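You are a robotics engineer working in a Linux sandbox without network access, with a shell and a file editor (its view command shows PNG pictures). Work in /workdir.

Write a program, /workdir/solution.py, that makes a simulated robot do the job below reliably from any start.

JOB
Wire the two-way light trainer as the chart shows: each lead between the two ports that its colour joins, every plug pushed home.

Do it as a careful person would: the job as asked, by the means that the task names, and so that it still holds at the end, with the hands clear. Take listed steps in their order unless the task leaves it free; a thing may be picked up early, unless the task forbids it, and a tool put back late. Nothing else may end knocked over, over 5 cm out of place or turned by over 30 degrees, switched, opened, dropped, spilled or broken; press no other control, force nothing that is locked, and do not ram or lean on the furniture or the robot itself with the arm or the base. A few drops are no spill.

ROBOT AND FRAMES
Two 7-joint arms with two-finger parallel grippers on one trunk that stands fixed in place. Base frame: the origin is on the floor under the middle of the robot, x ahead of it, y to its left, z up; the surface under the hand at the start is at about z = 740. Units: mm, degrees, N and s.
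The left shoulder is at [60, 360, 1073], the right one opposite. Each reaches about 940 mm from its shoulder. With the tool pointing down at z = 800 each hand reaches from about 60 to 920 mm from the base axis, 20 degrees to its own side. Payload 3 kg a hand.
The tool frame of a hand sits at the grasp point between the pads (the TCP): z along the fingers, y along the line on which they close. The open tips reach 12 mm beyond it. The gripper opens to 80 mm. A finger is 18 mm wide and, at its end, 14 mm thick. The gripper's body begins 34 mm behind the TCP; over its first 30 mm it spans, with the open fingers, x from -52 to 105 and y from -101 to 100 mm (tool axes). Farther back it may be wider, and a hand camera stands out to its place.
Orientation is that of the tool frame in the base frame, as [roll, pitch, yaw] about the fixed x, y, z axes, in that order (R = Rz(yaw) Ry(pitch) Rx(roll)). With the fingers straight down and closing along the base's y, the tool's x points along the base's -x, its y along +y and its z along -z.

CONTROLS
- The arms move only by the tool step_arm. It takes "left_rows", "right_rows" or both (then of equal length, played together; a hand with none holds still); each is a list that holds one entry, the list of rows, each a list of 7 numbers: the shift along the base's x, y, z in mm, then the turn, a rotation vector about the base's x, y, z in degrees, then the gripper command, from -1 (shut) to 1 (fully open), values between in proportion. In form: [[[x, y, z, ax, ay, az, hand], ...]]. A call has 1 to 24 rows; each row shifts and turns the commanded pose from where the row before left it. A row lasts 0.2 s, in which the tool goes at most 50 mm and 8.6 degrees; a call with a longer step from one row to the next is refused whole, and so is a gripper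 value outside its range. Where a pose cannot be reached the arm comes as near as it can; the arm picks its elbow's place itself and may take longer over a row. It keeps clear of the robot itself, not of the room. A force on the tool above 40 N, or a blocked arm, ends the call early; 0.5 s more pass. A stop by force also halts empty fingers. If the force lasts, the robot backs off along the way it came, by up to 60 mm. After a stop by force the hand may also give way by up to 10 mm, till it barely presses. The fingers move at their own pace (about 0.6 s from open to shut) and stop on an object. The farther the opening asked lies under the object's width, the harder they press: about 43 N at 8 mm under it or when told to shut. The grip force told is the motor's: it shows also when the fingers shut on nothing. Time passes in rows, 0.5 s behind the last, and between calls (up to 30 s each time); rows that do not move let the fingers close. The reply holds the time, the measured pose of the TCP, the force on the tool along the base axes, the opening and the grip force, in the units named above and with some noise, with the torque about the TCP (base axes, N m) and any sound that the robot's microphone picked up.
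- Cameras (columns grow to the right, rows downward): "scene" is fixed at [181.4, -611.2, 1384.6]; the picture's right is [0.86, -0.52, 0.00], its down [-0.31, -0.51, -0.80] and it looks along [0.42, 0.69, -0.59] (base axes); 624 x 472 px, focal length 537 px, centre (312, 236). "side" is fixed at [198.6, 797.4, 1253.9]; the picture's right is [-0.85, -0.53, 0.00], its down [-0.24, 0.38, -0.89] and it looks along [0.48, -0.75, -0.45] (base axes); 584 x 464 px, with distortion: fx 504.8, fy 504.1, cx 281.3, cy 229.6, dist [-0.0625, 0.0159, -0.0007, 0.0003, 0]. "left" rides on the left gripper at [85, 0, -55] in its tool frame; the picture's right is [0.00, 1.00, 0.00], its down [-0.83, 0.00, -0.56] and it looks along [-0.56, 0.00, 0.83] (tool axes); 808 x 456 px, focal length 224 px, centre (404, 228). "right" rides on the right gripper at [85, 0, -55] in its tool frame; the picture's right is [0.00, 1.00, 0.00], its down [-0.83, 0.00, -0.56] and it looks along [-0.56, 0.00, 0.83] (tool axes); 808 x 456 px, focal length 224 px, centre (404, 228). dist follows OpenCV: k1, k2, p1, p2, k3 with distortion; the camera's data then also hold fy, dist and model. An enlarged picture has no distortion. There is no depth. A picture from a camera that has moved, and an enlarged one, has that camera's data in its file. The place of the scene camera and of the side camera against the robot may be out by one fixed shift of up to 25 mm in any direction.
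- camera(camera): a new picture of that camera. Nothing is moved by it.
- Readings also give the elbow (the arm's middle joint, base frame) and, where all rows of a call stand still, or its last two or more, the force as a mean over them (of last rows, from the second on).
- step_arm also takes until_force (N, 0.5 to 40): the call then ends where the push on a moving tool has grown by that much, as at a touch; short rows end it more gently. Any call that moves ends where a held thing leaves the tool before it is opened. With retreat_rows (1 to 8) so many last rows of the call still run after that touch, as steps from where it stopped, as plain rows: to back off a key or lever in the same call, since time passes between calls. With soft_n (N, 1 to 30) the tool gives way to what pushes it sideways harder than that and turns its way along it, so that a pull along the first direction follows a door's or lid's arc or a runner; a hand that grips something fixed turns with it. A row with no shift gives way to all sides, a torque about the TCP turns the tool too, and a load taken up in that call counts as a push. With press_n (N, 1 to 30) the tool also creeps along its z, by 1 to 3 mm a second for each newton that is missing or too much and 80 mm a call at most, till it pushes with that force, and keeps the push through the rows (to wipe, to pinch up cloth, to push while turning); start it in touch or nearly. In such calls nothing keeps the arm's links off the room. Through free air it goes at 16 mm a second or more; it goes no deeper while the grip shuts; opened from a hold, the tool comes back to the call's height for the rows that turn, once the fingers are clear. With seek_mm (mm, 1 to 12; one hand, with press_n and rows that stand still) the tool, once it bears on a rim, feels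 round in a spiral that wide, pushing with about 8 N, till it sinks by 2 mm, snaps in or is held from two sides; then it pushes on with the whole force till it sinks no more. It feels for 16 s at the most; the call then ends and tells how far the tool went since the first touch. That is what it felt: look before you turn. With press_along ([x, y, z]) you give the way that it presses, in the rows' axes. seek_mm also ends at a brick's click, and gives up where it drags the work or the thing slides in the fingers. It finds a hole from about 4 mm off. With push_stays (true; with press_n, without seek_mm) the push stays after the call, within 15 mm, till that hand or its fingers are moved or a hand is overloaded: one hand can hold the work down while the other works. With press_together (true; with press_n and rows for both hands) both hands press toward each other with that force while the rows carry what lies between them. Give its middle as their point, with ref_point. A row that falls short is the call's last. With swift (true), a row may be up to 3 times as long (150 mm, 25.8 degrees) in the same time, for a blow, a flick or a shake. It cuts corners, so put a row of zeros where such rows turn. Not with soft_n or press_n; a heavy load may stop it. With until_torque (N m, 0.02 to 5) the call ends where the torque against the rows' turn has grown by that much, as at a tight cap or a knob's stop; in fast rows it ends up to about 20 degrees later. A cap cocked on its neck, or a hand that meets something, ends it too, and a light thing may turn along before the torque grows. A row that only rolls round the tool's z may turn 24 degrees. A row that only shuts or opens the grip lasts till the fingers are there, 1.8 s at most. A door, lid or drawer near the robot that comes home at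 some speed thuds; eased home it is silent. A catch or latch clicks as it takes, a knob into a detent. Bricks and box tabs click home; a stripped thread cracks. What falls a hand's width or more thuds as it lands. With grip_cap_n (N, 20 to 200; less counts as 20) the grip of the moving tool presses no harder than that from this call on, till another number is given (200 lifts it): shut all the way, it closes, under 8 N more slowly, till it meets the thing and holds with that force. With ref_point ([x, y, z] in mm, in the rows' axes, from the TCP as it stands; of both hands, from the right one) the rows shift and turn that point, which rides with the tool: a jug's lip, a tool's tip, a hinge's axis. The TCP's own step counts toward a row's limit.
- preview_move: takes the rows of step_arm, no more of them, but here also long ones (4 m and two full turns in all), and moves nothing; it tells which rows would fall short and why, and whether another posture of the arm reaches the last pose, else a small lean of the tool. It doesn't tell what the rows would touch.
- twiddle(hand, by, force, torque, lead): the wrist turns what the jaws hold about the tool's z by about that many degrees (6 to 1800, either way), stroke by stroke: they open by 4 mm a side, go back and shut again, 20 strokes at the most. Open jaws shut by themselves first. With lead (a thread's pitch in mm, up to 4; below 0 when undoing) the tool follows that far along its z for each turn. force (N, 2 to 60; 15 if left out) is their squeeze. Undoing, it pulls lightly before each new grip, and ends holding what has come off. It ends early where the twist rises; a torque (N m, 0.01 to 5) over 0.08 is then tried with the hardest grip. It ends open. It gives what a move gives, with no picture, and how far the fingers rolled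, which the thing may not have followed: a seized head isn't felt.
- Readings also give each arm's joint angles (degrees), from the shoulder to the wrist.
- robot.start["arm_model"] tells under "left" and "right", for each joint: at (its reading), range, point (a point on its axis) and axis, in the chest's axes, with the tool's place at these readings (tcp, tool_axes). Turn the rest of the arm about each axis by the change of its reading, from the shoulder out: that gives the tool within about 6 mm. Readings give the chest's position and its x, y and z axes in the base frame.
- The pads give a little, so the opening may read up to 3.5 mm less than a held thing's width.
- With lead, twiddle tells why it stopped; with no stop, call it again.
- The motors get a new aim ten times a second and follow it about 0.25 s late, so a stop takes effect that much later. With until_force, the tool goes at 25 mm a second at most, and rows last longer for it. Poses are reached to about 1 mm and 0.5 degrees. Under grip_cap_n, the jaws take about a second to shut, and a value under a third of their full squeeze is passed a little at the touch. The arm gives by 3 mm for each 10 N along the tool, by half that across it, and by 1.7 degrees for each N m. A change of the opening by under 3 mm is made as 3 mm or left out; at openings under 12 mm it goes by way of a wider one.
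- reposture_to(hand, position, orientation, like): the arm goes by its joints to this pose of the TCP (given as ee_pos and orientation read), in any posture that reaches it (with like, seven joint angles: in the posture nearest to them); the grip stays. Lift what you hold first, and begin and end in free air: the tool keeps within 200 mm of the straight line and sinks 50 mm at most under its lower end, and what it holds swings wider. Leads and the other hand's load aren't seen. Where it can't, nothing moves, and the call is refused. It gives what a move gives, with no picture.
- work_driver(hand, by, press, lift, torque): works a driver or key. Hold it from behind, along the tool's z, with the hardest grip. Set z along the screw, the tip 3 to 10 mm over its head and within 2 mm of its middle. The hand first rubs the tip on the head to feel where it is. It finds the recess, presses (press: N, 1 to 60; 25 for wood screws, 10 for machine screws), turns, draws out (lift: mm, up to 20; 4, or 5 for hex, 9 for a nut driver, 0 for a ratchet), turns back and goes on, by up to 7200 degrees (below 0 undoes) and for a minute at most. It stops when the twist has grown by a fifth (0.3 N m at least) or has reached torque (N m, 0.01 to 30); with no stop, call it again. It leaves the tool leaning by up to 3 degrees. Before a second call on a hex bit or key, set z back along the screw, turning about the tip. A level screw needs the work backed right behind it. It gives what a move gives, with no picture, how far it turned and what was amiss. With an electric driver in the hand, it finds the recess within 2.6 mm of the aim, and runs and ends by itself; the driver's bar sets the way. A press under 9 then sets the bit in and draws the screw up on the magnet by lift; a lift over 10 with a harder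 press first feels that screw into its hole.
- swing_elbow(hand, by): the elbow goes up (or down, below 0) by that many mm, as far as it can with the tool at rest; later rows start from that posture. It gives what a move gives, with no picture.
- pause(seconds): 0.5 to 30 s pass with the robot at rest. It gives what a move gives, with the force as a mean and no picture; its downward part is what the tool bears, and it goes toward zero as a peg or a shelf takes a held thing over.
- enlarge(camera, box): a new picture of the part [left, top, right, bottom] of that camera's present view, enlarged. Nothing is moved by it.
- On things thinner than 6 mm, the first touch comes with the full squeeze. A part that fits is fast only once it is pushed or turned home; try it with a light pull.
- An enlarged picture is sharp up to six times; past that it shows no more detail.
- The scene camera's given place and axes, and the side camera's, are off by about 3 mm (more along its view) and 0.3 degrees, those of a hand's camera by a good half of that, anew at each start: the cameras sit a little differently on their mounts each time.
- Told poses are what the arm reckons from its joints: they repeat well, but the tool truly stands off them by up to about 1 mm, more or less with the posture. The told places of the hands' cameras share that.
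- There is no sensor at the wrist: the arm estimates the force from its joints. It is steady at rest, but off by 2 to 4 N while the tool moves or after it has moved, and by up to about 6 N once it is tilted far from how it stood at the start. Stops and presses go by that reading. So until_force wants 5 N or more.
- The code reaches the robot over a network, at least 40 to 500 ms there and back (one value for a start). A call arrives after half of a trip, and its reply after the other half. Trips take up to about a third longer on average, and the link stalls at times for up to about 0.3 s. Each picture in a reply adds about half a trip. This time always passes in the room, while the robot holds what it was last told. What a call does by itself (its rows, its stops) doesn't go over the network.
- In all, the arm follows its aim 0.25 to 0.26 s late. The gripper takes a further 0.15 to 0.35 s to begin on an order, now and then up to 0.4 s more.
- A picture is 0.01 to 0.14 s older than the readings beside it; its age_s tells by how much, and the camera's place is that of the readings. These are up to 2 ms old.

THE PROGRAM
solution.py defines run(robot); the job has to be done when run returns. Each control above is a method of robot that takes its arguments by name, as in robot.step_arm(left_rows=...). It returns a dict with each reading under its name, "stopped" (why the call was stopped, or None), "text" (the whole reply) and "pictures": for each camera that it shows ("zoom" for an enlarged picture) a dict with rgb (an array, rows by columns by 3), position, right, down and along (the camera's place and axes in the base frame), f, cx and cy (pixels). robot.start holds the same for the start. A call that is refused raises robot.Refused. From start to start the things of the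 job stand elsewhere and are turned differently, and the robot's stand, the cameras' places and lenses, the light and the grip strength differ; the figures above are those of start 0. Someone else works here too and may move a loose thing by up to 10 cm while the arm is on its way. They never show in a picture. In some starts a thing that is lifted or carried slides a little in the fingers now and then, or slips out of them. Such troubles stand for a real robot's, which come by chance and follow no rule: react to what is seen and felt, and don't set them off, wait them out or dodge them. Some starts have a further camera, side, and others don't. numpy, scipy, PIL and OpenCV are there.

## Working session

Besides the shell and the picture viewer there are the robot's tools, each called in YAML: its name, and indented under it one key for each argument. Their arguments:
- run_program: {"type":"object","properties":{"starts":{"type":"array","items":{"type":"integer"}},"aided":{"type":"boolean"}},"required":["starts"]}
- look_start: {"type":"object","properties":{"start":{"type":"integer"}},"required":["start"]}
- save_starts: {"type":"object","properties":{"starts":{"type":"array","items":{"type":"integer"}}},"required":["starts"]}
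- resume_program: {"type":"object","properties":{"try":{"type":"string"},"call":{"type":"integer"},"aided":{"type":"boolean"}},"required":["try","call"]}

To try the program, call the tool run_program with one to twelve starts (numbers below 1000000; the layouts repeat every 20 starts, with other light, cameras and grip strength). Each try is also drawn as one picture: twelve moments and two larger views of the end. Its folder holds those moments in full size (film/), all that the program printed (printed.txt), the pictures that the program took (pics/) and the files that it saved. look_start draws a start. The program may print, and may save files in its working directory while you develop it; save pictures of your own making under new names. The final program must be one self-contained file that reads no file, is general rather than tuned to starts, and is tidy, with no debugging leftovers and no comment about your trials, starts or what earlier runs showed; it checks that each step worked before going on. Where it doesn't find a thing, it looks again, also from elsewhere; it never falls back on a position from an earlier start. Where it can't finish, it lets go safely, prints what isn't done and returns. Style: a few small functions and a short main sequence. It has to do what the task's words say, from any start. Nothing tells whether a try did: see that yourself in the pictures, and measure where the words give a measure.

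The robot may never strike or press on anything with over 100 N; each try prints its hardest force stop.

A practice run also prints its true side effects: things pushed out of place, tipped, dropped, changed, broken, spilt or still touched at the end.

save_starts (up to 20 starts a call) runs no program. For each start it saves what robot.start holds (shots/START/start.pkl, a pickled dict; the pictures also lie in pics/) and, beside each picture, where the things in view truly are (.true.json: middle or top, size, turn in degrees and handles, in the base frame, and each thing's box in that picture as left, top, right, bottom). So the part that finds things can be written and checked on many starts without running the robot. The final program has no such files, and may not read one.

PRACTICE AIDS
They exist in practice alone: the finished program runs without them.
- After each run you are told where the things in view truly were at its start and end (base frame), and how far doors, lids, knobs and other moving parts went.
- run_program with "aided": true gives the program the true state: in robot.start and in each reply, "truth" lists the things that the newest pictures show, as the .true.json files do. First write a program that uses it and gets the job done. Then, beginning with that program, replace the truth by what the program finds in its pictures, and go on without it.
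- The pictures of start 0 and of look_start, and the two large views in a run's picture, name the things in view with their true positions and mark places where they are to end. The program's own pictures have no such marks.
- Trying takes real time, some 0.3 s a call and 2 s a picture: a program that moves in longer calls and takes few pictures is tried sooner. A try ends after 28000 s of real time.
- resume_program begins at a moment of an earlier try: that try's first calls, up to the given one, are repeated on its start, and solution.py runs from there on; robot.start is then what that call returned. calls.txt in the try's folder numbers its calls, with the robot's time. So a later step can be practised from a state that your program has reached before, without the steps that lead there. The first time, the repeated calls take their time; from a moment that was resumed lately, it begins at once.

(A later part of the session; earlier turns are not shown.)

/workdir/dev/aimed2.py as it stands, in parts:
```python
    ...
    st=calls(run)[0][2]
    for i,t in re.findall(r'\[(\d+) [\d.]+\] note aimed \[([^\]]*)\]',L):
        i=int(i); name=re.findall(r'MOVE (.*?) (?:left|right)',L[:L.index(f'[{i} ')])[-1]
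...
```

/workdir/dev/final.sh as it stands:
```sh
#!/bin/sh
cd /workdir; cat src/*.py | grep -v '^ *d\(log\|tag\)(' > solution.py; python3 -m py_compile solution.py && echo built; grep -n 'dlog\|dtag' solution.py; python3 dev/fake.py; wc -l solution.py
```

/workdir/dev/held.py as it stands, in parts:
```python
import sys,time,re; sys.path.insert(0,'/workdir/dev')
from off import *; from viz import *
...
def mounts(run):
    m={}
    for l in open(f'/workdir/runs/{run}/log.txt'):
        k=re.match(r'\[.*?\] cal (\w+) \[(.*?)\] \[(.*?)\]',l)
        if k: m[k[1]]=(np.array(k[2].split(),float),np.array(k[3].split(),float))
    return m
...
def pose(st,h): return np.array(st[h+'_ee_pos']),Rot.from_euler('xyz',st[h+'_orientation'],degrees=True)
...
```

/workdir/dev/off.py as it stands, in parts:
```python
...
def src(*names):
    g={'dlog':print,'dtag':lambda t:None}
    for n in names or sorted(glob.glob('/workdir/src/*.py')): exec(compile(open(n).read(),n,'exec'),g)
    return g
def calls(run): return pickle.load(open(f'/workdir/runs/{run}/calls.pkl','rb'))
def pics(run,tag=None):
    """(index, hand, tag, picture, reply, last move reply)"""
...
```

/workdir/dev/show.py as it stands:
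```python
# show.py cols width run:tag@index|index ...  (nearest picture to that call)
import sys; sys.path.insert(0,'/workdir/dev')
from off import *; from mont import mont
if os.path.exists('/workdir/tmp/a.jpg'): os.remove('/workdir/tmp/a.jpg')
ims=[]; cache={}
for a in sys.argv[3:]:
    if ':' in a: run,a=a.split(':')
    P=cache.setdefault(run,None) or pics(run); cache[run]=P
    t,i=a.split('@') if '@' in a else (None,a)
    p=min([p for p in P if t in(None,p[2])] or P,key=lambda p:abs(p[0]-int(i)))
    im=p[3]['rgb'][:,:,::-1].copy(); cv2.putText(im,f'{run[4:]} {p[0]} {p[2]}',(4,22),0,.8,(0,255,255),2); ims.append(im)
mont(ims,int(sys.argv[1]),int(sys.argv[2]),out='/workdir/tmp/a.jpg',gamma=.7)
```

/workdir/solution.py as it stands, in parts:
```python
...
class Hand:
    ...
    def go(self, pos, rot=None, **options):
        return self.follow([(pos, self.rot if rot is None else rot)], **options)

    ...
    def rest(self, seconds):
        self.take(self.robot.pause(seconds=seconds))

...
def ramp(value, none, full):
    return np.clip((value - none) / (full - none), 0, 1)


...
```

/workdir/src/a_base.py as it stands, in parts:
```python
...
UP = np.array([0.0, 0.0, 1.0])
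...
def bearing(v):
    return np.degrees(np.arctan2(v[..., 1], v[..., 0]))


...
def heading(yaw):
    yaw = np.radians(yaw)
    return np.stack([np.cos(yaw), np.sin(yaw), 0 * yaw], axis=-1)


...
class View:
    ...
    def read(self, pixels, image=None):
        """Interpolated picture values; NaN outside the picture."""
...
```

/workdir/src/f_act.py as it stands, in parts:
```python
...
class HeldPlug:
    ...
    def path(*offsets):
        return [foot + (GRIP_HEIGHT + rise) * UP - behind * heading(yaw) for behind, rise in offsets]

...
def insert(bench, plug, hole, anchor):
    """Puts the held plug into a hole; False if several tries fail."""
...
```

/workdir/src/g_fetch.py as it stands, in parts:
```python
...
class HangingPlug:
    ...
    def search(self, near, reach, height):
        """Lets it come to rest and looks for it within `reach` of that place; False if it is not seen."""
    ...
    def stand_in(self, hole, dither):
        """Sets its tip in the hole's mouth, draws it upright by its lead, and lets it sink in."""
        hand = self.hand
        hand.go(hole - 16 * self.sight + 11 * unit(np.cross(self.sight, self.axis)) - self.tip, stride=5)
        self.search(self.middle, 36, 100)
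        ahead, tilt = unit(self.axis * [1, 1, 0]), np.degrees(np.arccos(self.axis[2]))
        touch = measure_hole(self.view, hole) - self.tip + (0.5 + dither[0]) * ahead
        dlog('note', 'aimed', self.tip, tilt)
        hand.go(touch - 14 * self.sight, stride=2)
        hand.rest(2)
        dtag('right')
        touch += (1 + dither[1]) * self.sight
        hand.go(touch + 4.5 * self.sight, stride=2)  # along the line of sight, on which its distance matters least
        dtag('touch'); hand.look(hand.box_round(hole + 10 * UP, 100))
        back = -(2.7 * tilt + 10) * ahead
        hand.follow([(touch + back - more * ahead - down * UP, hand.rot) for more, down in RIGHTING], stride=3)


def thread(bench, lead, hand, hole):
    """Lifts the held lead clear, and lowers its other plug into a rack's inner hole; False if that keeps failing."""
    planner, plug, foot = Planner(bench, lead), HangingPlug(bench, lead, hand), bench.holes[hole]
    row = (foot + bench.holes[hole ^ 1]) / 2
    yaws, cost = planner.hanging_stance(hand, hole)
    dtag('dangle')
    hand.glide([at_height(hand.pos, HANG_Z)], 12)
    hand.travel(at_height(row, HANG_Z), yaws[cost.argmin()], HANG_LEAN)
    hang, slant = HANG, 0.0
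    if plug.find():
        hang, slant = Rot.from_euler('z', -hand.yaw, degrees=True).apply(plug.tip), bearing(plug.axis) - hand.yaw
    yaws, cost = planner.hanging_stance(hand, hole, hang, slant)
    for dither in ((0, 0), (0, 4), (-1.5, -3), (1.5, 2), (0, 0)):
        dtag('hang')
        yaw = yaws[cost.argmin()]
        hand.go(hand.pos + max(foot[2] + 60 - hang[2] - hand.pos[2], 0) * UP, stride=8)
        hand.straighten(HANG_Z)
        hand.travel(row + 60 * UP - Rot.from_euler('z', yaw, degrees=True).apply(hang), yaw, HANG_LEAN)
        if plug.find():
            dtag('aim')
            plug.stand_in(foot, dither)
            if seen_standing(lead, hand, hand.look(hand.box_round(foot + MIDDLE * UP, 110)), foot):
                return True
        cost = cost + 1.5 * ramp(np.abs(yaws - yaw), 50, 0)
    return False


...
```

run_program:
  starts: [2,4,6,7,9,13]
  aided: true

```text
start 2: the program ran to its end; ended at 573 s after 207 calls; force stops 0; side effects: none; picture: runs/055_start2/film.png
truly, at the start (base frame, mm): red lead middle [524.0, 354.0, 850.0]; red plug middle [524.0, 419.0, 773.0], turned -90.0 degrees; red plug middle [524.0, 289.0, 773.0], turned -90.0 degrees; green lead middle [609.0, 354.0, 850.0]; green plug middle [609.0, 419.0, 773.0], turned -90.0 degrees; green plug middle [609.0, 289.0, 773.0], turned -90.0 degrees; black lead middle [694.0, 354.0, 850.0]; black plug middle [694.0, 419.0, 773.0], turned -90.0 degrees; black plug middle [694.0, 289.0, 773.0], turned -90.0 degrees; brown lead middle [779.0, 354.0, 850.0]; brown plug middle [779.0, 419.0, 773.0], turned -90.0 degrees; brown plug middle [779.0, 289.0, 773.0], turned -90.0 degrees; blue lead middle [524.0, -246.0, 850.0]; blue plug middle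 [524.0, -181.0, 773.0], turned -90.0 degrees; blue plug middle [524.0, -311.0, 773.0], turned -90.0 degrees; orange lead middle [609.0, -246.0, 850.0]
truly, at the end (base frame, mm): red lead middle [524.0, 354.0, 850.0]; red plug middle [524.0, 419.0, 773.0], turned -90.0 degrees; red plug middle [524.0, 289.0, 773.0], turned -90.0 degrees; green lead middle [614.0, 358.0, 849.0]; green plug middle [609.0, 419.0, 773.0], turned -85.0 degrees; green plug middle [609.0, 288.0, 773.0], turned -91.0 degrees; black lead middle [662.0, 210.0, 840.0]; black plug middle [641.0, 118.0, 791.0], turned 69.0 degrees; black plug middle [694.0, 289.0, 773.0], turned 47.0 degrees; brown lead middle [777.0, 350.0, 849.0]; brown plug middle [779.0, 420.0, 773.0], turned -94.0 degrees; brown plug middle [779.0, 288.0, 773.0], turned -87.0 degrees; blue lead middle [529.0, -253.0, 848.0]; blue plug middle [524.0, -181.0, 773.0], turned -91.0 degrees; blue plug middle [524.0, -312.0, 773.0], turned -92.0 degrees; orange lead middle [550.0, -162.0, 840.0]
2 ok
5 ok

start 4: the program ran to its end; ended at 691 s after 230 calls; force stops 0; side effects: none; picture: runs/055_start4/film.png
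truly, at the start (base frame, mm): red lead middle [424.0, 254.0, 850.0]; red plug middle [424.0, 319.0, 773.0], turned -90.0 degrees; red plug middle [424.0, 189.0, 773.0], turned -90.0 degrees; green lead middle [509.0, 254.0, 850.0]; green plug middle [509.0, 319.0, 773.0], turned -90.0 degrees; green plug middle [509.0, 189.0, 773.0], turned -90.0 degrees; black lead middle [594.0, 254.0, 850.0]; black plug middle [594.0, 319.0, 773.0], turned -90.0 degrees; black plug middle [594.0, 189.0, 773.0], turned -90.0 degrees; brown lead middle [679.0, 254.0, 850.0]; brown plug middle [679.0, 319.0, 773.0], turned -90.0 degrees; brown plug middle [679.0, 189.0, 773.0], turned -90.0 degrees; blue lead middle [424.0, -346.0, 850.0]; blue plug middle [424.0, -281.0, 773.0], turned -90.0 degrees; blue plug middle [424.0, -411.0, 773.0], turned -90.0 degrees; orange lead middle [509.0, -346.0, 850.0]
truly, at the end (base frame, mm): red lead middle [424.0, 254.0, 850.0]; red plug middle [424.0, 319.0, 773.0], turned -90.0 degrees; red plug middle [424.0, 189.0, 773.0], turned -90.0 degrees; green lead middle [513.0, 261.0, 849.0]; green plug middle [509.0, 320.0, 773.0], turned -86.0 degrees; green plug middle [509.0, 189.0, 773.0], turned -90.0 degrees; black lead middle [608.0, 97.0, 836.0]; black plug middle [600.0, 6.0, 791.0], turned 69.0 degrees; black plug middle [595.0, 188.0, 773.0], turned 84.0 degrees; brown lead middle [675.0, 248.0, 848.0]; brown plug middle [679.0, 320.0, 773.0], turned -90.0 degrees; brown plug middle [679.0, 188.0, 773.0], turned -88.0 degrees; blue lead middle [424.0, -346.0, 850.0]; blue plug middle [424.0, -281.0, 773.0], turned -90.0 degrees; blue plug middle [424.0, -411.0, 773.0], turned -90.0 degrees; orange lead middle [514.0, -350.0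, 849.0]
2 ok
6 ok

start 6: the program ran to its end; ended at 486 s after 175 calls; force stops 0; side effects: none; picture: runs/055_start6/film.png
truly, at the start (base frame, mm): red lead middle [574.0, 354.0, 850.0]; red plug middle [574.0, 419.0, 773.0], turned -90.0 degrees; red plug middle [574.0, 289.0, 773.0], turned -90.0 degrees; green lead middle [659.0, 354.0, 850.0]; green plug middle [659.0, 419.0, 773.0], turned -90.0 degrees; green plug middle [659.0, 289.0, 773.0], turned -90.0 degrees; black lead middle [744.0, 354.0, 850.0]; black plug middle [744.0, 419.0, 773.0], turned -90.0 degrees; black plug middle [744.0, 289.0, 773.0], turned -90.0 degrees; brown lead middle [829.0, 354.0, 850.0]; brown plug middle [829.0, 419.0, 773.0], turned -90.0 degrees; brown plug middle [829.0, 289.0, 773.0], turned -90.0 degrees; blue lead middle [574.0, -246.0, 850.0]; blue plug middle [574.0, -181.0, 773.0], turned -90.0 degrees; blue plug middle [574.0, -311.0, 773.0], turned -90.0 degrees; orange lead middle [659.0, -246.0, 850.0]
truly, at the end (base frame, mm): red lead middle [574.0, 354.0, 850.0]; red plug middle [574.0, 419.0, 773.0], turned -90.0 degrees; red plug middle [574.0, 289.0, 773.0], turned -90.0 degrees; green lead middle [663.0, 359.0, 849.0]; green plug middle [659.0, 420.0, 773.0], turned -85.0 degrees; green plug middle [659.0, 288.0, 773.0], turned -91.0 degrees; black lead middle [712.0, 206.0, 837.0]; black plug middle [686.0, 114.0, 791.0], turned 69.0 degrees; black plug middle [744.0, 290.0, 773.0], turned 51.0 degrees; brown lead middle [828.0, 348.0, 849.0]; brown plug middle [829.0, 420.0, 773.0], turned -90.0 degrees; brown plug middle [829.0, 288.0, 773.0], turned -90.0 degrees; blue lead middle [574.0, -246.0, 850.0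]; blue plug middle [574.0, -181.0, 773.0], turned -90.0 degrees; blue plug middle [574.0, -311.0, 773.0], turned -90.0 degrees; orange lead middle [665.0, -251.0, 848.0]
2 ok
6 ok

start 7: the program ran to its end; ended at 527 s after 190 calls; force stops 0; side effects: none; picture: runs/055_start7/film.png
truly, at the start (base frame, mm): red lead middle [474.0, 204.0, 850.0]; red plug middle [474.0, 269.0, 773.0], turned -90.0 degrees; red plug middle [474.0, 139.0, 773.0], turned -90.0 degrees; green lead middle [559.0, 204.0, 850.0]; green plug middle [559.0, 269.0, 773.0], turned -90.0 degrees; green plug middle [559.0, 139.0, 773.0], turned -90.0 degrees; black lead middle [644.0, 204.0, 850.0]; black plug middle [644.0, 269.0, 773.0], turned -90.0 degrees; black plug middle [644.0, 139.0, 773.0], turned -90.0 degrees; brown lead middle [729.0, 204.0, 850.0]; brown plug middle [729.0, 269.0, 773.0], turned -90.0 degrees; brown plug middle [729.0, 139.0, 773.0], turned -90.0 degrees; blue lead middle [474.0, -396.0, 850.0]; blue plug middle [474.0, -331.0, 773.0], turned -90.0 degrees; blue plug middle [474.0, -461.0, 773.0], turned -90.0 degrees; orange lead middle [559.0, -396.0, 850.0]
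truly, at the end (base frame, mm): red lead middle [484.0, 80.0, 846.0]; red plug middle [539.0, 16.0, 791.0], turned 154.0 degrees; red plug middle [473.0, 140.0, 773.0], turned 95.0 degrees; green lead middle [556.0, 197.0, 849.0]; green plug middle [559.0, 269.0, 773.0], turned -89.0 degrees; green plug middle [559.0, 138.0, 773.0], turned -89.0 degrees; black lead middle [644.0, 204.0, 850.0]; black plug middle [644.0, 269.0, 773.0], turned -90.0 degrees; black plug middle [644.0, 139.0, 773.0], turned -90.0 degrees; brown lead middle [729.0, 204.0, 850.0]; brown plug middle [729.0, 269.0, 773.0], turned -90.0 degrees; brown plug middle [729.0, 139.0, 773.0], turned -90.0 degrees; blue lead middle [474.0, -396.0, 850.0]; blue plug middle [474.0, -331.0, 773.0], turned -90.0 degrees; blue plug middle [474.0, -461.0, 773.0], turned -90.0 degrees; orange lead middle [563.0, -403.0, 848.0]
0 ok
6 ok

start 9: the program ran to its end; ended at 502 s after 190 calls; force stops 0; side effects: none; picture: runs/055_start9/film.png
truly, at the start (base frame, mm): red lead middle [474.0, 354.0, 850.0]; red plug middle [474.0, 419.0, 773.0], turned -90.0 degrees; red plug middle [474.0, 289.0, 773.0], turned -90.0 degrees; green lead middle [559.0, 354.0, 850.0]; green plug middle [559.0, 419.0, 773.0], turned -90.0 degrees; green plug middle [559.0, 289.0, 773.0], turned -90.0 degrees; black lead middle [644.0, 354.0, 850.0]; black plug middle [644.0, 419.0, 773.0], turned -90.0 degrees; black plug middle [644.0, 289.0, 773.0], turned -90.0 degrees; brown lead middle [729.0, 354.0, 850.0]; brown plug middle [729.0, 419.0, 773.0], turned -90.0 degrees; brown plug middle [729.0, 289.0, 773.0], turned -90.0 degrees; blue lead middle [474.0, -246.0, 850.0]; blue plug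 middle [474.0, -181.0, 773.0], turned -90.0 degrees; blue plug middle [474.0, -311.0, 773.0], turned -90.0 degrees; orange lead middle [559.0, -246.0, 850.0]
truly, at the end (base frame, mm): red lead middle [478.0, 360.0, 849.0]; red plug middle [474.0, 420.0, 773.0], turned -87.0 degrees; red plug middle [474.0, 288.0, 773.0], turned -91.0 degrees; green lead middle [577.0, 223.0, 846.0]; green plug middle [597.0, 140.0, 791.0], turned 90.0 degrees; green plug middle [560.0, 290.0, 773.0], turned 69.0 degrees; black lead middle [640.0, 348.0, 849.0]; black plug middle [644.0, 420.0, 773.0], turned -89.0 degrees; black plug middle [644.0, 288.0, 773.0], turned -89.0 degrees; brown lead middle [729.0, 354.0, 850.0]; brown plug middle [729.0, 419.0, 773.0], turned -90.0 degrees; brown plug middle [729.0, 289.0, 773.0], turned -90.0 degrees; blue lead middle [495.0, -114.0, 845.0]; blue plug middle [475.0, -182.0, 773.0], turned 110.0 degrees; blue plug middle [510.0, -27.0, 791.0], turned 103.0 degrees; orange lead middle [558.0, -240.0, 850.0]
1 ok
4 ok

start 13: the program ran to its end; ended at 555 s after 204 calls; force stops 0; side effects: none; picture: runs/055_start13/film.png
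truly, at the start (base frame, mm): red lead middle [474.0, 354.0, 850.0]; red plug middle [474.0, 419.0, 773.0], turned -90.0 degrees; red plug middle [474.0, 289.0, 773.0], turned -90.0 degrees; green lead middle [559.0, 354.0, 850.0]; green plug middle [559.0, 419.0, 773.0], turned -90.0 degrees; green plug middle [559.0, 289.0, 773.0], turned -90.0 degrees; black lead middle [644.0, 354.0, 850.0]; black plug middle [644.0, 419.0, 773.0], turned -90.0 degrees; black plug middle [644.0, 289.0, 773.0], turned -90.0 degrees; brown lead middle [729.0, 354.0, 850.0]; brown plug middle [729.0, 419.0, 773.0], turned -90.0 degrees; brown plug middle [729.0, 289.0, 773.0], turned -90.0 degrees; blue lead middle [474.0, -246.0, 850.0]; blue plug middle [474.0, -181.0, 773.0], turned -90.0 degrees; blue plug middle [474.0, -311.0, 773.0], turned -90.0 degrees; orange lead middle [559.0, -246.0, 850.0]
truly, at the end (base frame, mm): red lead middle [478.0, 230.0, 847.0]; red plug middle [498.0, 148.0, 791.0], turned 85.0 degrees; red plug middle [475.0, 290.0, 773.0], turned 53.0 degrees; green lead middle [555.0, 347.0, 849.0]; green plug middle [559.0, 419.0, 773.0], turned -89.0 degrees; green plug middle [559.0, 288.0, 773.0], turned -89.0 degrees; black lead middle [644.0, 354.0, 850.0]; black plug middle [644.0, 419.0, 773.0], turned -90.0 degrees; black plug middle [644.0, 289.0, 773.0], turned -90.0 degrees; brown lead middle [729.0, 354.0, 850.0]; brown plug middle [729.0, 419.0, 773.0], turned -90.0 degrees; brown plug middle [729.0, 289.0, 773.0], turned -90.0 degrees; blue lead middle [474.0, -246.0, 850.0]; blue plug middle [474.0, -181.0, 773.0], turned -90.0 degrees; blue plug middle [474.0, -311.0, 773.0], turned -90.0 degrees; orange lead middle [565.0, -252.0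, 848.0]
0 ok
6 ok
```

resume_program:
  try: "054_start82"
  call: 225

```text
start 82: the program ran to its end; ended at 693 s after 24 calls; force stops 0; side effects: none; picture: runs/056_start82/film.png
truly, at the start (base frame, mm): red lead middle [524.0, 354.0, 850.0]; red plug middle [524.0, 419.0, 773.0], turned -90.0 degrees; red plug middle [524.0, 289.0, 773.0], turned -90.0 degrees; green lead middle [609.0, 354.0, 850.0]; green plug middle [609.0, 419.0, 773.0], turned -90.0 degrees; green plug middle [609.0, 289.0, 773.0], turned -90.0 degrees; black lead middle [694.0, 354.0, 850.0]; black plug middle [694.0, 419.0, 773.0], turned -90.0 degrees; black plug middle [694.0, 289.0, 773.0], turned -90.0 degrees; brown lead middle [779.0, 354.0, 850.0]; brown plug middle [779.0, 419.0, 773.0], turned -90.0 degrees; brown plug middle [779.0, 289.0, 773.0], turned -90.0 degrees; blue lead middle [524.0, -246.0, 850.0]; blue plug middle [524.0, -181.0, 773.0], turned -90.0 degrees; blue plug middle [524.0, -311.0, 773.0], turned -90.0 degrees; orange lead middle [609.0, -246.0, 850.0]
truly, at the end (base frame, mm): red lead middle [522.0, 350.0, 849.0]; red plug middle [523.0, 419.0, 773.0], turned -92.0 degrees; red plug middle [523.0, 288.0, 773.0], turned -87.0 degrees; green lead middle [653.0, 104.0, 834.0]; green plug middle [641.0, 118.0, 791.0], turned 147.0 degrees; green plug middle [631.0, 43.0, 791.0], turned -55.0 degrees; black lead middle [521.0, 69.0, 851.0]; black plug middle [512.0, -19.0, 791.0], turned -44.0 degrees; black plug middle [534.0, 148.0, 791.0], turned 177.0 degrees; brown lead middle [772.0, 333.0, 835.0]; brown plug middle [779.0, 418.0, 773.0], turned -90.0 degrees; brown plug middle [779.0, 290.0, 773.0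], turned -87.0 degrees; blue lead middle [639.0, 102.0, 862.0]; blue plug middle [636.0, 78.0, 791.0], turned -104.0 degrees; blue plug middle [645.0, 154.0, 791.0], turned 21.0 degrees; orange lead middle [614.0, -242.0, 850.0]
True
```

```bash
cd /workdir; cut -c1-150 runs/056_start82/log.txt; for s in 2 4 6 7 9 13; do echo == $s; grep 'aimed\|stands\|straight\|!!' runs/055_start$s/log.txt | cut -c1-110; done; python3 dev/show.py 4 400 056_start82:first@4 regrip@14 seat@17 after@24 $(for s in 2 4 7 13; do for i in $(grep aimed runs/055_start$s/log.txt | sed 's/^\[\([0-9]*\).*/\1/'); do echo 055_start$s:touch@$i; done; done)
```

```text
[3 645.4] grip 11.10 [-0.1 -0.5 -0.6]
[7 648.9] fit True 0.35 [-1.64 -9.22 12.  ] 0.69 -0.40 [-4.81 -9.22 58.5 ] 11.44
[7 648.9] port True [0.76 1.21 0.  ]
[11 659.2] enter 5.21 [ 0.64 -0.12] [3.6 1.2 4.3]
[12 660.8] note regrip 12.35 7.18
[15 666.0] grip 11.40 [ 1.8  1.3 -1.8]
[17 668.5] gap 0.20 0.48 0.67 [ 0.4 -0.2  0. ]
[17 668.5] push 17.71 0.20 False [ 2.   1.  19.1] True
== 2
[41 93.7] straight [  -2.7   16.9   -5.7   96.5   -2.6   66.4 -101. ] None
[59 144.0] note aimed [   4.26  -17.19 -228.32] 27.46
[66 166.8] note stands [1.8 8.  0. ] 0.54 True True
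[73 187.4] note aimed [ -12.99  -12.44 -229.11] 27.23
[80 210.2] note stands [0. 0. 0.] 0.74 True True
[138 368.6] note aimed [   3.68   14.21 -223.3 ] 25.27
[145 390.7] note stands [ 2. -8.  0.] 0.45 True True
[152 411.5] note aimed [  15.29    4.97 -223.78] 24.90
[159 433.2] note stands [6.6 2.2 0. ] 0.46 True True
[166 455.4] note aimed [  -6.61   11.95 -222.11] 23.75
[173 476.4] note stands [ 1.4 -2.8  0. ] 0.47 True False
[180 498.3] note aimed [   9.92   10.26 -223.56] 24.82
[187 521.8] note stands [1.  1.8 0. ] 0.73 True True
== 4
[28 62.9] straight [ 28.8   2.4  -8.4 115.7   4.6  61.5  93.7] None
[59 153.1] note aimed [   7.8   -12.22 -221.61] 24.59
[66 176.7] note stands [3. 8. 0.] 0.58 True True
[73 198.5] note aimed [  16.21   -0.8  -219.98] 23.65
[80 221.2] note stands [4.  0.8 0. ] 0.50 True False
[87 243.8] note aimed [  -7.9   -11.05 -222.26] 23.83
[94 266.6] note stands [ 4.  -7.8  0. ] 0.43 True True
[101 287.4] note aimed [   8.06  -12.04 -222.46] 24.43
[108 311.6] note stands [-0.2 -2.6  0. ] 0.71 True True
[131 380.8] straight [ -9.   -2.1  20.1 120.9   5.4  61.4  80.8] None
[162 470.3] note aimed [   2.     14.54 -223.23] 25.68
[169 494.1] note stands [ 4.2 -8.   0. ] 0.48 True True
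[176 516.0] note aimed [  13.94    6.12 -223.01] 25.20
[183 539.9] note stands [0.6 0.  0. ] 0.51 True False
[190 563.4] note aimed [ -10.54    9.56 -222.83] 23.62
[197 587.0] note stands [-2.6  5.6  0. ] 0.49 True True
[204 609.0] note aimed [   2.05   12.58 -223.36] 25.32
[211 633.4] note stands [0.6 1.6 0. ] 0.71 True True
== 6
[41 95.1] straight [  -5.9   26.1   -1.8   82.6   -3.1   70.8 -100.3] None
[59 145.4] note aimed [   5.08  -13.45 -224.54] 24.99
[66 168.2] note stands [ 1.2 -4.6  0. ] 0.42 False False
[73 188.2] note aimed [  -2.29  -12.78 -224.33] 24.64
[80 210.6] note stands [ 0.2 -0.4  0. ] 0.75 True True
[134 366.6] note aimed [   2.38   12.31 -220.13] 23.92
[141 388.7] note stands [-0.2 -7.   0. ] 0.55 True True
[148 409.2] note aimed [  13.65    5.6  -223.33] 23.97
[155 431.3] note stands [-0.8  0.2  0. ] 0.69 True True
== 7
[28 58.8] straight [  0.1 -14.   30.  132.5  12.5  59.   99.5] None
[59 145.4] note aimed [   6.42  -13.35 -226.06] 23.35
[66 166.7] note stands [1.4 8.  0. ] 0.48 True True
[73 187.7] note aimed [  -7.99  -12.17 -226.77] 22.99
[80 209.4] note stands [ 4.4 -2.4  0. ] 0.63 True True
[87 231.8] note aimed [  15.86   -3.01 -224.91] 21.96
[94 253.0] note stands [ 3.2 -4.   0. ] 0.39 False False
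[101 273.8] note aimed [   6.2   -11.9  -226.41] 23.38
[108 295.6] note stands [ 0.8 -0.4  0. ] 0.70 True True
[162 450.5] note aimed [   6.17   13.1  -226.43] 21.54
[169 472.1] note stands [-0.2  0.8  0. ] 0.71 True True
== 9
[28 55.7] straight [  9.2  -7.6   2.1 127.3   4.6  60.9  81.8] None
[59 137.4] note aimed [   7.89  -12.58 -225.04] 24.03
[66 157.7] note stands [0.  7.8 0. ] 0.47 True True
[73 177.4] note aimed [  -7.63  -11.85 -233.89] 39.67
[81 201.2] note stands [-2.2 -3.   0. ] 0.44 False True
[88 222.2] note aimed [  18.19   -1.9  -226.5 ] 22.96
[95 243.0] note stands [-2.4  1.   0. ] 0.51 False True
[102 262.6] note aimed [   7.29  -12.53 -225.41] 23.74
[109 283.0] note stands [-0.6  0.   0. ] 0.70 True True
[132 344.7] straight [ 10.9 -16.4  15.2 136.2  10.1  59.7  89.7] None
[163 426.8] note aimed [   5.93   13.91 -225.55] 22.31
[170 447.1] note stands [ 0.  -0.2  0. ] 0.74 True True
== 13
[28 58.6] straight [ 11.9 -23.    1.6 142.6   5.3  60.9  82.1] None
[43 95.7] straight [ -11.1  -20.8   -0.8  141.2   -4.4   57.9 -112.5] None
[61 146.0] note aimed [   7.18  -14.33 -224.1 ] 24.21
[68 167.1] note stands [ 1.4 -5.   0. ] 0.40 False False
[75 187.4] note aimed [  16.7    -2.88 -223.46] 23.65
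[82 208.9] note stands [-4.2  6.   0. ] 0.67 True True
[89 230.4] note aimed [  -8.    -13.26 -225.52] 24.59
[96 251.8] note stands [ 1.6 -3.   0. ] 0.39 False False
[103 272.0] note aimed [   7.57  -13.3  -224.72] 24.45
[110 294.0] note stands [ 1.8 -0.8  0. ] 0.71 True True
[133 357.6] straight [ 29.   11.6 -10.1 103.6   6.5  65.1  92.3] None
[164 440.9] note aimed [   2.3    13.55 -221.47] 21.45
[171 461.7] note stands [ 1.8 -8.   0. ] 0.68 True True
[178 482.5] note aimed [  14.63    5.98 -224.  ] 21.57
[185 504.2] note stands [0.2 0.8 0. ] 0.70 True True
```

View /workdir/tmp/a.jpg

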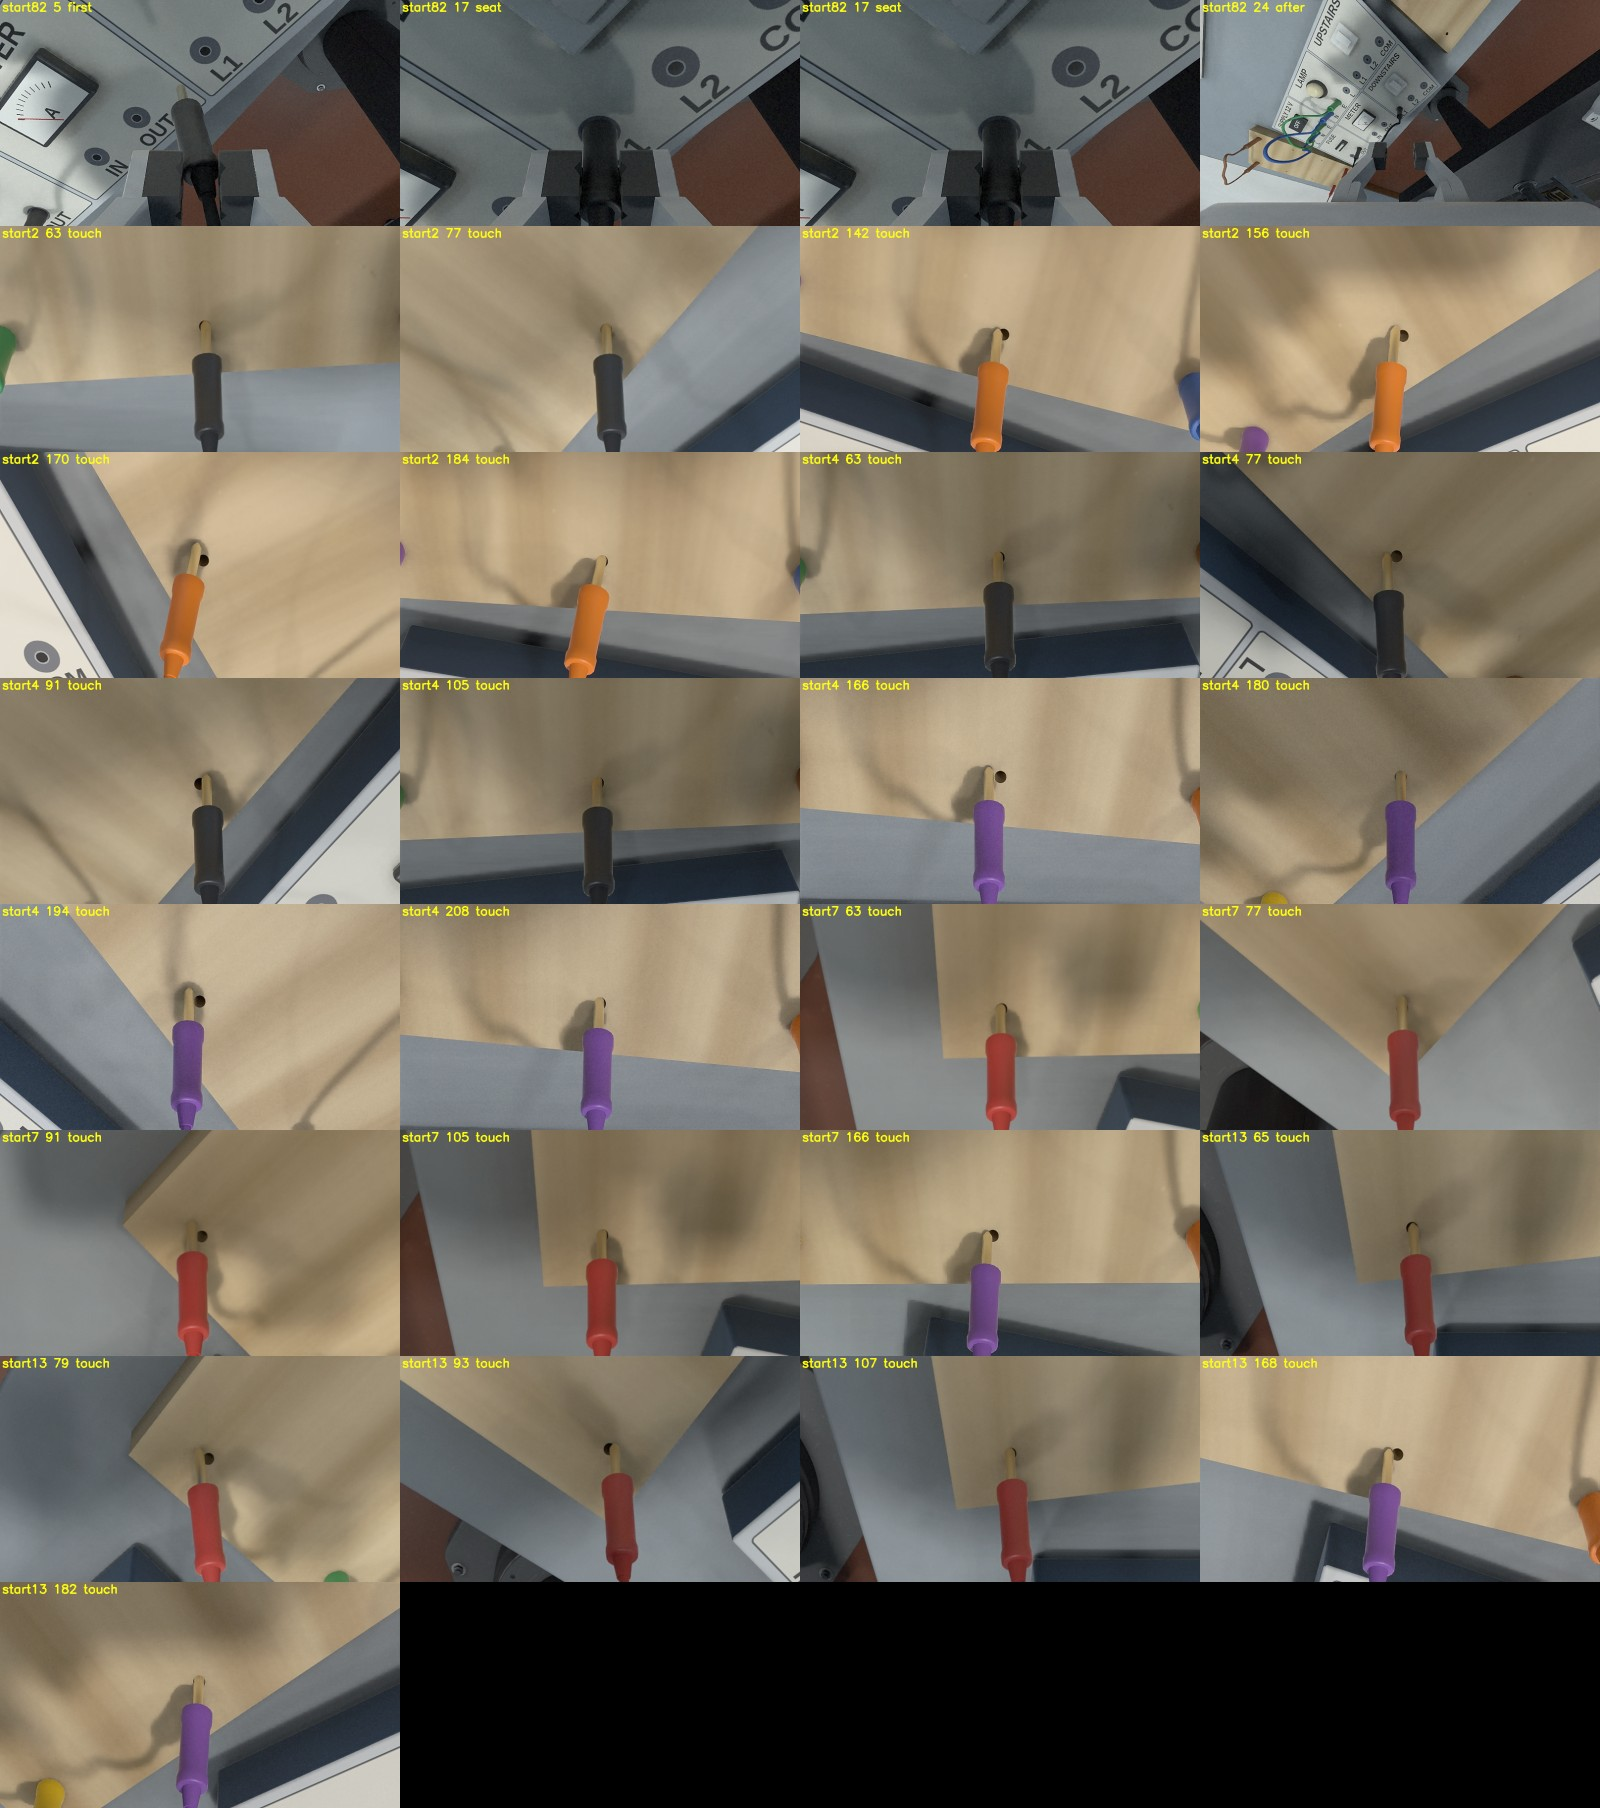

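```bash
cd /workdir && cat > dev/sw.py <<'E'
import sys,re; sys.path.insert(0,'/workdir/dev')
from held import *
g=src(); globals().update(g)
for s in (2,4,6,7,9,13):
    run=f'055_start{s}'; L=open(f'runs/{run}/log.txt').read(); C=calls(run); PP=pics(run,'touch'); 
    H={int(i):np.array(t.split(),float) for i,t in re.findall(r'\[(\d+) [\d.]+\] note hangs \S+ \[([^\]]*)\]',L)}
    M=mounts(run)
    for i in map(int,re.findall(r'\[(\d+) [\d.]+\] note aimed',L)):
        j=max(k for k in H if k<i); p=min(PP,key=lambda p:abs(p[0]-i)); h=p[1]; pos,rot=pose(C[i-1][2],h); yaw=bearing(rot.apply([0,1,0]))-90
        F=np.array([heading(yaw),heading(yaw+90),UP]); ok=re.search(r'note stands \[.*?\] (\S+)',L[L.index(f'[{i} '):])[1]
        def true(k,pos):
            T=[t for t in (C[k][2].get('truth') or []) if t['name'].endswith('plug') and np.linalg.norm((t['centre']-pos)[:2])<50 and t['centre'][2]>783 and pos[2]-t['centre'][2]>100]
            return (F@(T[0]['centre']-pos)).round(1),T[0]['tilt'],T[0]['centre'][2] if T else None
        p2,_=pose(p[5],h)
        try: a,b=true(i,pos),true(p[0],p2)
        except Exception: a=b=None
        tilt=float(re.search(r'note aimed \[.*?\] (\S+)',L[L.index(f'[{i} '):])[1])
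        print(s,i,h[0],round(yaw),'est',(F@H[i]).round(1),'d',(F@(H[i]-H[j])).round(1),'true',a,'touch',b,'OK' if float(ok)>.685 else '')
E
python3 dev/sw.py | sed 's/array//g; s/np.float64//g'
```

```text
2 59 l -93 est [  16.9    5.3 -228.3] d [-14.3   0.1   4. ] true (([  29.7,    5.5, -199.5]), 27, 808.0) touch (([  28.4,    4.9, -199. ]), 30, 785.0) 
2 73 l -141 est [  17.9    1.6 -229.1] d [-0.3 -2.4  3.3] true (([  30.7,    2.7, -199.9]), 27, 808.0) touch (([  27.6,    2.6, -197.5]), 31, 784.0) OK
2 138 r -255 est [  12.8   -7.2 -223.3] d [-2.2 -0.5 -0.6] true None touch None 
2 152 r 57 est [  12.5  -10.1 -223.8] d [-0.4 -0.  -0.6] true None touch None 
2 166 r -207 est [  11.3   -7.7 -222.1] d [-5.   3.3  2.2] true None touch None 
2 180 r -267 est [   9.6  -10.5 -223.6] d [-5.5  3.9  2.7] true None touch None OK
4 59 l -92 est [  11.9    8.3 -221.6] d [-16.    1.6   9.9] true (([  24.9,    8.8, -193.7]), 25, 814.0) touch (([  22.9,    7.4, -192.8]), 27, 785.0) 
4 73 l -44 est [  12.1   10.8 -220. ] d [-0.3  3.5  3.4] true (([  24.9,    9.9, -194.1]), 24, 805.0) touch (([  23.6,    6.6, -186.8]), 35, 786.0) 
4 87 l -141 est [  13.1    3.6 -222.3] d [-6.9 -3.6  1.8] true (([  25.1,    5.9, -194.1]), 24, 805.0) touch (([  22.8,    6.9, -193.2]), 27, 788.0) 
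4 101 l -92 est [  11.7    8.6 -222.5] d [-16.2  -3.4   6.1] true (([  24.7,    9. , -194. ]), 24, 809.0) touch (([  21.3,    7.6, -192.2]), 28, 785.0) OK
4 162 r -265 est [  14.3   -3.3 -223.2] d [ 0.2  0.3 -1.8] true None touch None 
4 176 r 47 est [  14.    -6.1 -223. ] d [ 1.  -1.4 -0.9] true None touch None 
4 190 r -216 est [  14.2   -1.5 -222.8] d [-5.1  3.   1.7] true None touch None 
4 204 r -264 est [  12.3   -3.3 -223.4] d [-3.8  3.9  1.2] true None touch None OK
6 59 l -93 est [  13.2    5.7 -224.5] d [-15.1   0.8   7.3] true (([  25.3,    6.3, -195.9]), 25, 812.0) touch (([  23.9,    6.9, -194.6]), 27, 786.0) 
6 73 l -117 est [  12.4    3.7 -224.3] d [-1.1 -0.6  2.3] true (([  24.4,    4.4, -196.4]), 25, 806.0) touch (([  22.7,    4.4, -192.5]), 29, 785.0) OK
6 134 r -258 est [  11.5   -4.9 -220.1] d [-3.3 -0.8  1.5] true None touch None 
6 148 r 54 est [  12.6   -7.7 -223.3] d [-1.  -1.4  0.9] true None touch None OK
7 59 l -91 est [  13.2    6.7 -226.1] d [-1.4  1.6 -0.7] true (([  23.7,    7.5, -197.2]), 23, 805.0) touch (([  21.5,    7.3, -196.4]), 25, 786.0) 
7 73 l -139 est [  14.     3.9 -226.8] d [0.2 6.  3. ] true (([  24.6,    4.3, -197.7]), 23, 810.0) touch (([  20.4,    4.2, -192.8]), 31, 787.0) 
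7 87 l -44 est [  13.6    8.7 -224.9] d [-7.   2.2  3.8] true (([  24.5,    8.8, -198.1]), 23, 808.0) touch (([  22. ,    5. , -196.6]), 26, 788.0) 
7 101 l -91 est [  11.7    6.5 -226.4] d [-5.8  4.1  1.3] true (([  22.2,    7. , -197.9]), 23, 806.0) touch (([  18.5,    6.5, -196.3]), 27, 785.0) OK
7 162 r 90 est [  13.1   -6.1 -226.4] d [-2.4 -0.9  1.5] true None touch None OK
9 59 l -95 est [  11.9    8.9 -225. ] d [-3.   2.6 -0.8] true (([  23.3,   10.8, -196.9]), 23, 804.0) touch (([  19.2,    7.1, -194.4]), 28, 788.0) 
9 73 l -143 est [  13.2    4.8 -233.9] d [-2.4  8.6 -7.9] true (([  25.1,    7.1, -197.3]), 23, 808.0) touch (([  23.2,    9.5, -198. ]), 23, 790.0) 
9 88 l -47 est [  13.8   12.  -226.5] d [-12.6  -0.7   0.1] true (([  23.9,   13.4, -197.3]), 23, 806.0) touch (([  21.8,   10.3, -198. ]), 24, 789.0) 
9 102 l -95 est [  11.8    8.4 -225.4] d [-4.3  2.8  0.7] true (([  23.1,   10.1, -198.3]), 23, 805.0) touch (([  18.7,    9.9, -195.7]), 27, 785.0) OK
9 163 r 86 est [  14.3   -5.  -225.6] d [-1.6 -0.5 -0.9] true (([  24.4,   -4.6, -198.5]), 22, 804.0) touch (([  22.5,   -4.7, -198.5]), 24, 785.0) OK
13 61 l -97 est [  13.4    8.8 -224.1] d [-2.3  2.5 -0.8] true (([  24.2,   10.4, -195.4]), 25, 804.0) touch (([  22.3,    9.8, -194.9]), 27, 786.0) 
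13 75 l -49 est [  13.2   10.7 -223.5] d [0.3 2.3 1.7] true (([  24.5,   12.2, -196.5]), 24, 804.0) touch (([  20.8,    9.6, -189.2]), 33, 787.0) 
13 89 l -144 est [  14.2    6.1 -225.5] d [-2.9 -2.8 -4.2] true (([  25.5,    7.7, -196. ]), 24, 802.0) touch (([  23.8,    8. , -195.8]), 24, 790.0) 
13 103 l -97 est [  12.3    9.1 -224.7] d [-4.2 -2.3  1.5] true (([  23.3,    9.6, -195.7]), 25, 807.0) touch (([  20.2,    9.6, -194.6]), 28, 785.0) OK
13 164 r -256 est [  12.6   -5.5 -221.5] d [-3.5 -0.3  2.9] true None touch None 
13 178 r 56 est [  13.2   -8.8 -224. ] d [-6.2  1.7  3.5] true None touch None OK
```

```bash
cd /workdir && python3 - <<'E'
def sub(p,*pairs):
    s=open(p).read()
    for a,b in pairs:
        assert s.count(a)==1,(p,a,s.count(a)); s=s.replace(a,b)
    open(p,'w').write(s)
sub('src/g_fetch.py',
("(0.5 + dither[0]) * ahead","(2 + dither[0]) * ahead"),
('''        hand.go(touch - 14 * self.sight, stride=2)
        hand.rest(2)
''','''        hand.go(touch - 12 * self.sight, stride=0.8)
        hand.rest(4)
'''),
("touch += (1 + dither[1]) * self.sight","touch += (3.3 + dither[1]) * self.sight  # blur makes a plug look farther off"),
("((0, 0), (0, 4), (-1.5, -3), (1.5, 2), (0, 0))","((0, 0), (-1, 2), (0, 0), (1, 1), (-1.5, -1))"),
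("cost = cost + 1.5 * ramp(np.abs(yaws - yaw), 50, 0)","cost = cost + 0.8 * ramp(np.abs(yaws - yaw), 50, 0)"),
)
E
dev/final.sh; awk 'length>120 {print FILENAME": "FNR": "$0}' solution.py; sed -n '/^# -* getting a fallen plug back/,/^def ways_back/p' solution.py; python3 -m pyflakes solution.py 2>&1 | head
```

```text
built
undefined set()
attrs {'fun'}
unused {'run'}
1738 solution.py
solution.py: 603:             self.best, self.quality = (self.best, quality) if quality > self.quality + 0.08 else (straight, self.quality)
solution.py: 636:         self.choose(self.outline(self.coarse, 0.008), trials[(abs(length - self.arm) < 14) & (abs(trials[:, 3] - 10) < 56)])
solution.py: 642:             tip, side, past = (np.array([edge_strength(self.view, edges, line, foot, axis, 0.03) for edges in self.each])
solution.py: 655:         trials = self.best + steps[:, None] * np.r_[unit(self.shifts @ (self.pose(self.best)[0] - self.view.origin)), 0, 0]
solution.py: 666:                               contour((32, 5.8, 90), (32, 5.8, 140), 5), contour((38, 2.8, 90), (40, 2.5, 90), 1)], axis=1)
solution.py: 731:             best = (scores - 0.4 * self.colour_score(BESIDE_LINE, feet, axes) - 0.2 * self.oddness(middles, axes)).argmax()
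solution.py: 990:         """The cheapest way to bring the lead from two holes to two ports, through free ports if need be: cost, moves."""
solution.py: 1526:     return quality > 0.45 and np.linalg.norm(seen - foot) < 4 and all(lead.shows(hand, view, seen - k * UP) for k in (0, 16))
solution.py: 1628:     towards = min(set(range(len(bench.holes))) - {source}, key=lambda hole: np.linalg.norm(bench.holes[hole] - lead.lost))
# ---------------------------------------------------------------- getting a fallen plug back
# The lead is lifted by one plug.  The other one then hangs below it and is lowered into a rack.

HANG_Z = 1160.0  # a hand at this height lifts a whole lead clear of the others
RIGHTING = ((0, 5), (5, 10), (5, 18), (20, 22), (5, 28))  # farther back and down, once a hanging plug is upright
SIDES = ((0, -15), (-60, -15), (60, -15), (-120, 0))  # wrist angles and leans for looking at a place from all round


def nearest_hand(bench, place):
    return min(bench.hands, key=lambda hand: np.linalg.norm(place - hand.shoulder))


def seen_standing(lead, hand, view, foot):
    seen, quality = find_standing_plug(view, foot)
    return quality > 0.45 and np.linalg.norm(seen - foot) < 4 and all(lead.shows(hand, view, seen - k * UP) for k in (0, 16))


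def stands_in(bench, lead, hole):
    """Whether one of the lead's plugs is seen standing in that hole."""
    foot = bench.holes[hole]
    hand = nearest_hand(bench, foot)
    call_up(bench, hand)
    views = (hand.look_from(foot + MIDDLE * UP, hand.yaw_for(foot, wrist), lean - 8, 250, 110) for wrist, lean in SIDES)
    return any(seen_standing(lead, hand, view, foot) for view in views)


class HangingPlug:
    """The plug that hangs from a hand by its lead.  Its middle and its tip are counted from the hand's place."""

    def __init__(self, bench, lead, hand):
        self.hand = hand
        self.tints = lead.colour, [other.colour for other in bench.leads if other is not lead]

    @property
    def tip(self):
        return self.middle - (MIDDLE + PIN) * self.axis

    @property
    def sight(self):
        return unit(self.tip - self.hand.rot.apply(self.hand.eye.origin))

    def oddness(self, middle, axis):
        """How unlikely a pose is: it hangs near the plumb line, and its top leans away from that."""
        out = (middle - self.hand.pos) * [1, 1, 0]
        far = np.linalg.norm(out, axis=-1, keepdims=True)
        usual = unit(UP + 0.3 * out / np.maximum(far, 15))
        return 0.035 * np.log1p(np.square((axis - usual) / 0.09).sum(axis=-1)) + 0.4 * ramp(far[..., 0], 60, 140)

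    def search(self, near, reach, height):
        """Lets it come to rest and looks for it within `reach` of that place; False if it is not seen."""
        hand = self.hand
        hand.rest(3)
        self.view = hand.look(hand.box_round(hand.pos + near - 10 * UP, height))
        grid = at_height(np.mgrid[-reach:reach:2, -reach:reach:2].transpose(1, 2, 0), 0) + hand.pos + near
        sights = [unit(point - self.view.origin) for point in (grid, hand.pos + hand.rot.apply([0, 0, 18]))]
        grid[sights[0] @ sights[1] > 0.984] = np.nan  # the plug between the fingers shows there
        score, middle, axis = PlugSearch(self.view, hand.white, *self.tints, self.oddness).find(grid)
        if score > 0.45:
            self.middle, self.axis = middle - hand.pos, axis
        return score > 0.45

    def find(self):
        return any(self.search(15 * heading(self.hand.yaw) - 178 * UP, 100, height) for height in (170, 280))

    def stand_in(self, hole, dither):
        """Sets its tip in the hole's mouth, draws it upright by its lead, and lets it sink in."""
        hand = self.hand
        hand.go(hole - 16 * self.sight + 11 * unit(np.cross(self.sight, self.axis)) - self.tip, stride=5)
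        self.search(self.middle, 36, 100)
        ahead, tilt = unit(self.axis * [1, 1, 0]), np.degrees(np.arccos(self.axis[2]))
        touch = measure_hole(self.view, hole) - self.tip + (2 + dither[0]) * ahead
        hand.go(touch - 12 * self.sight, stride=0.8)
        hand.rest(4)
        touch += (3.3 + dither[1]) * self.sight  # blur makes a plug look farther off
        hand.go(touch + 4.5 * self.sight, stride=2)  # along the line of sight, on which its distance matters least
        back = -(2.7 * tilt + 10) * ahead
        hand.follow([(touch + back - more * ahead - down * UP, hand.rot) for more, down in RIGHTING], stride=3)


def thread(bench, lead, hand, hole):
    """Lifts the held lead clear, and lowers its other plug into a rack's inner hole; False if that keeps failing."""
    planner, plug, foot = Planner(bench, lead), HangingPlug(bench, lead, hand), bench.holes[hole]
    row = (foot + bench.holes[hole ^ 1]) / 2
    yaws, cost = planner.hanging_stance(hand, hole)
    hand.glide([at_height(hand.pos, HANG_Z)], 12)
    hand.travel(at_height(row, HANG_Z), yaws[cost.argmin()], HANG_LEAN)
    hang, slant = HANG, 0.0
    if plug.find():
        hang, slant = Rot.from_euler('z', -hand.yaw, degrees=True).apply(plug.tip), bearing(plug.axis) - hand.yaw
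    yaws, cost = planner.hanging_stance(hand, hole, hang, slant)
    for dither in ((0, 0), (-1, 2), (0, 0), (1, 1), (-1.5, -1)):
        yaw = yaws[cost.argmin()]
        hand.go(hand.pos + max(foot[2] + 60 - hang[2] - hand.pos[2], 0) * UP, stride=8)
        hand.straighten(HANG_Z)
        hand.travel(row + 60 * UP - Rot.from_euler('z', yaw, degrees=True).apply(hang), yaw, HANG_LEAN)
        if plug.find():
            plug.stand_in(foot, dither)
            if seen_standing(lead, hand, hand.look(hand.box_round(foot + MIDDLE * UP, 110)), foot):
                return True
        cost = cost + 0.8 * ramp(np.abs(yaws - yaw), 50, 0)
    return False


def ways_back(bench, lead, goal):
python3.13: No module named pyflakes
```

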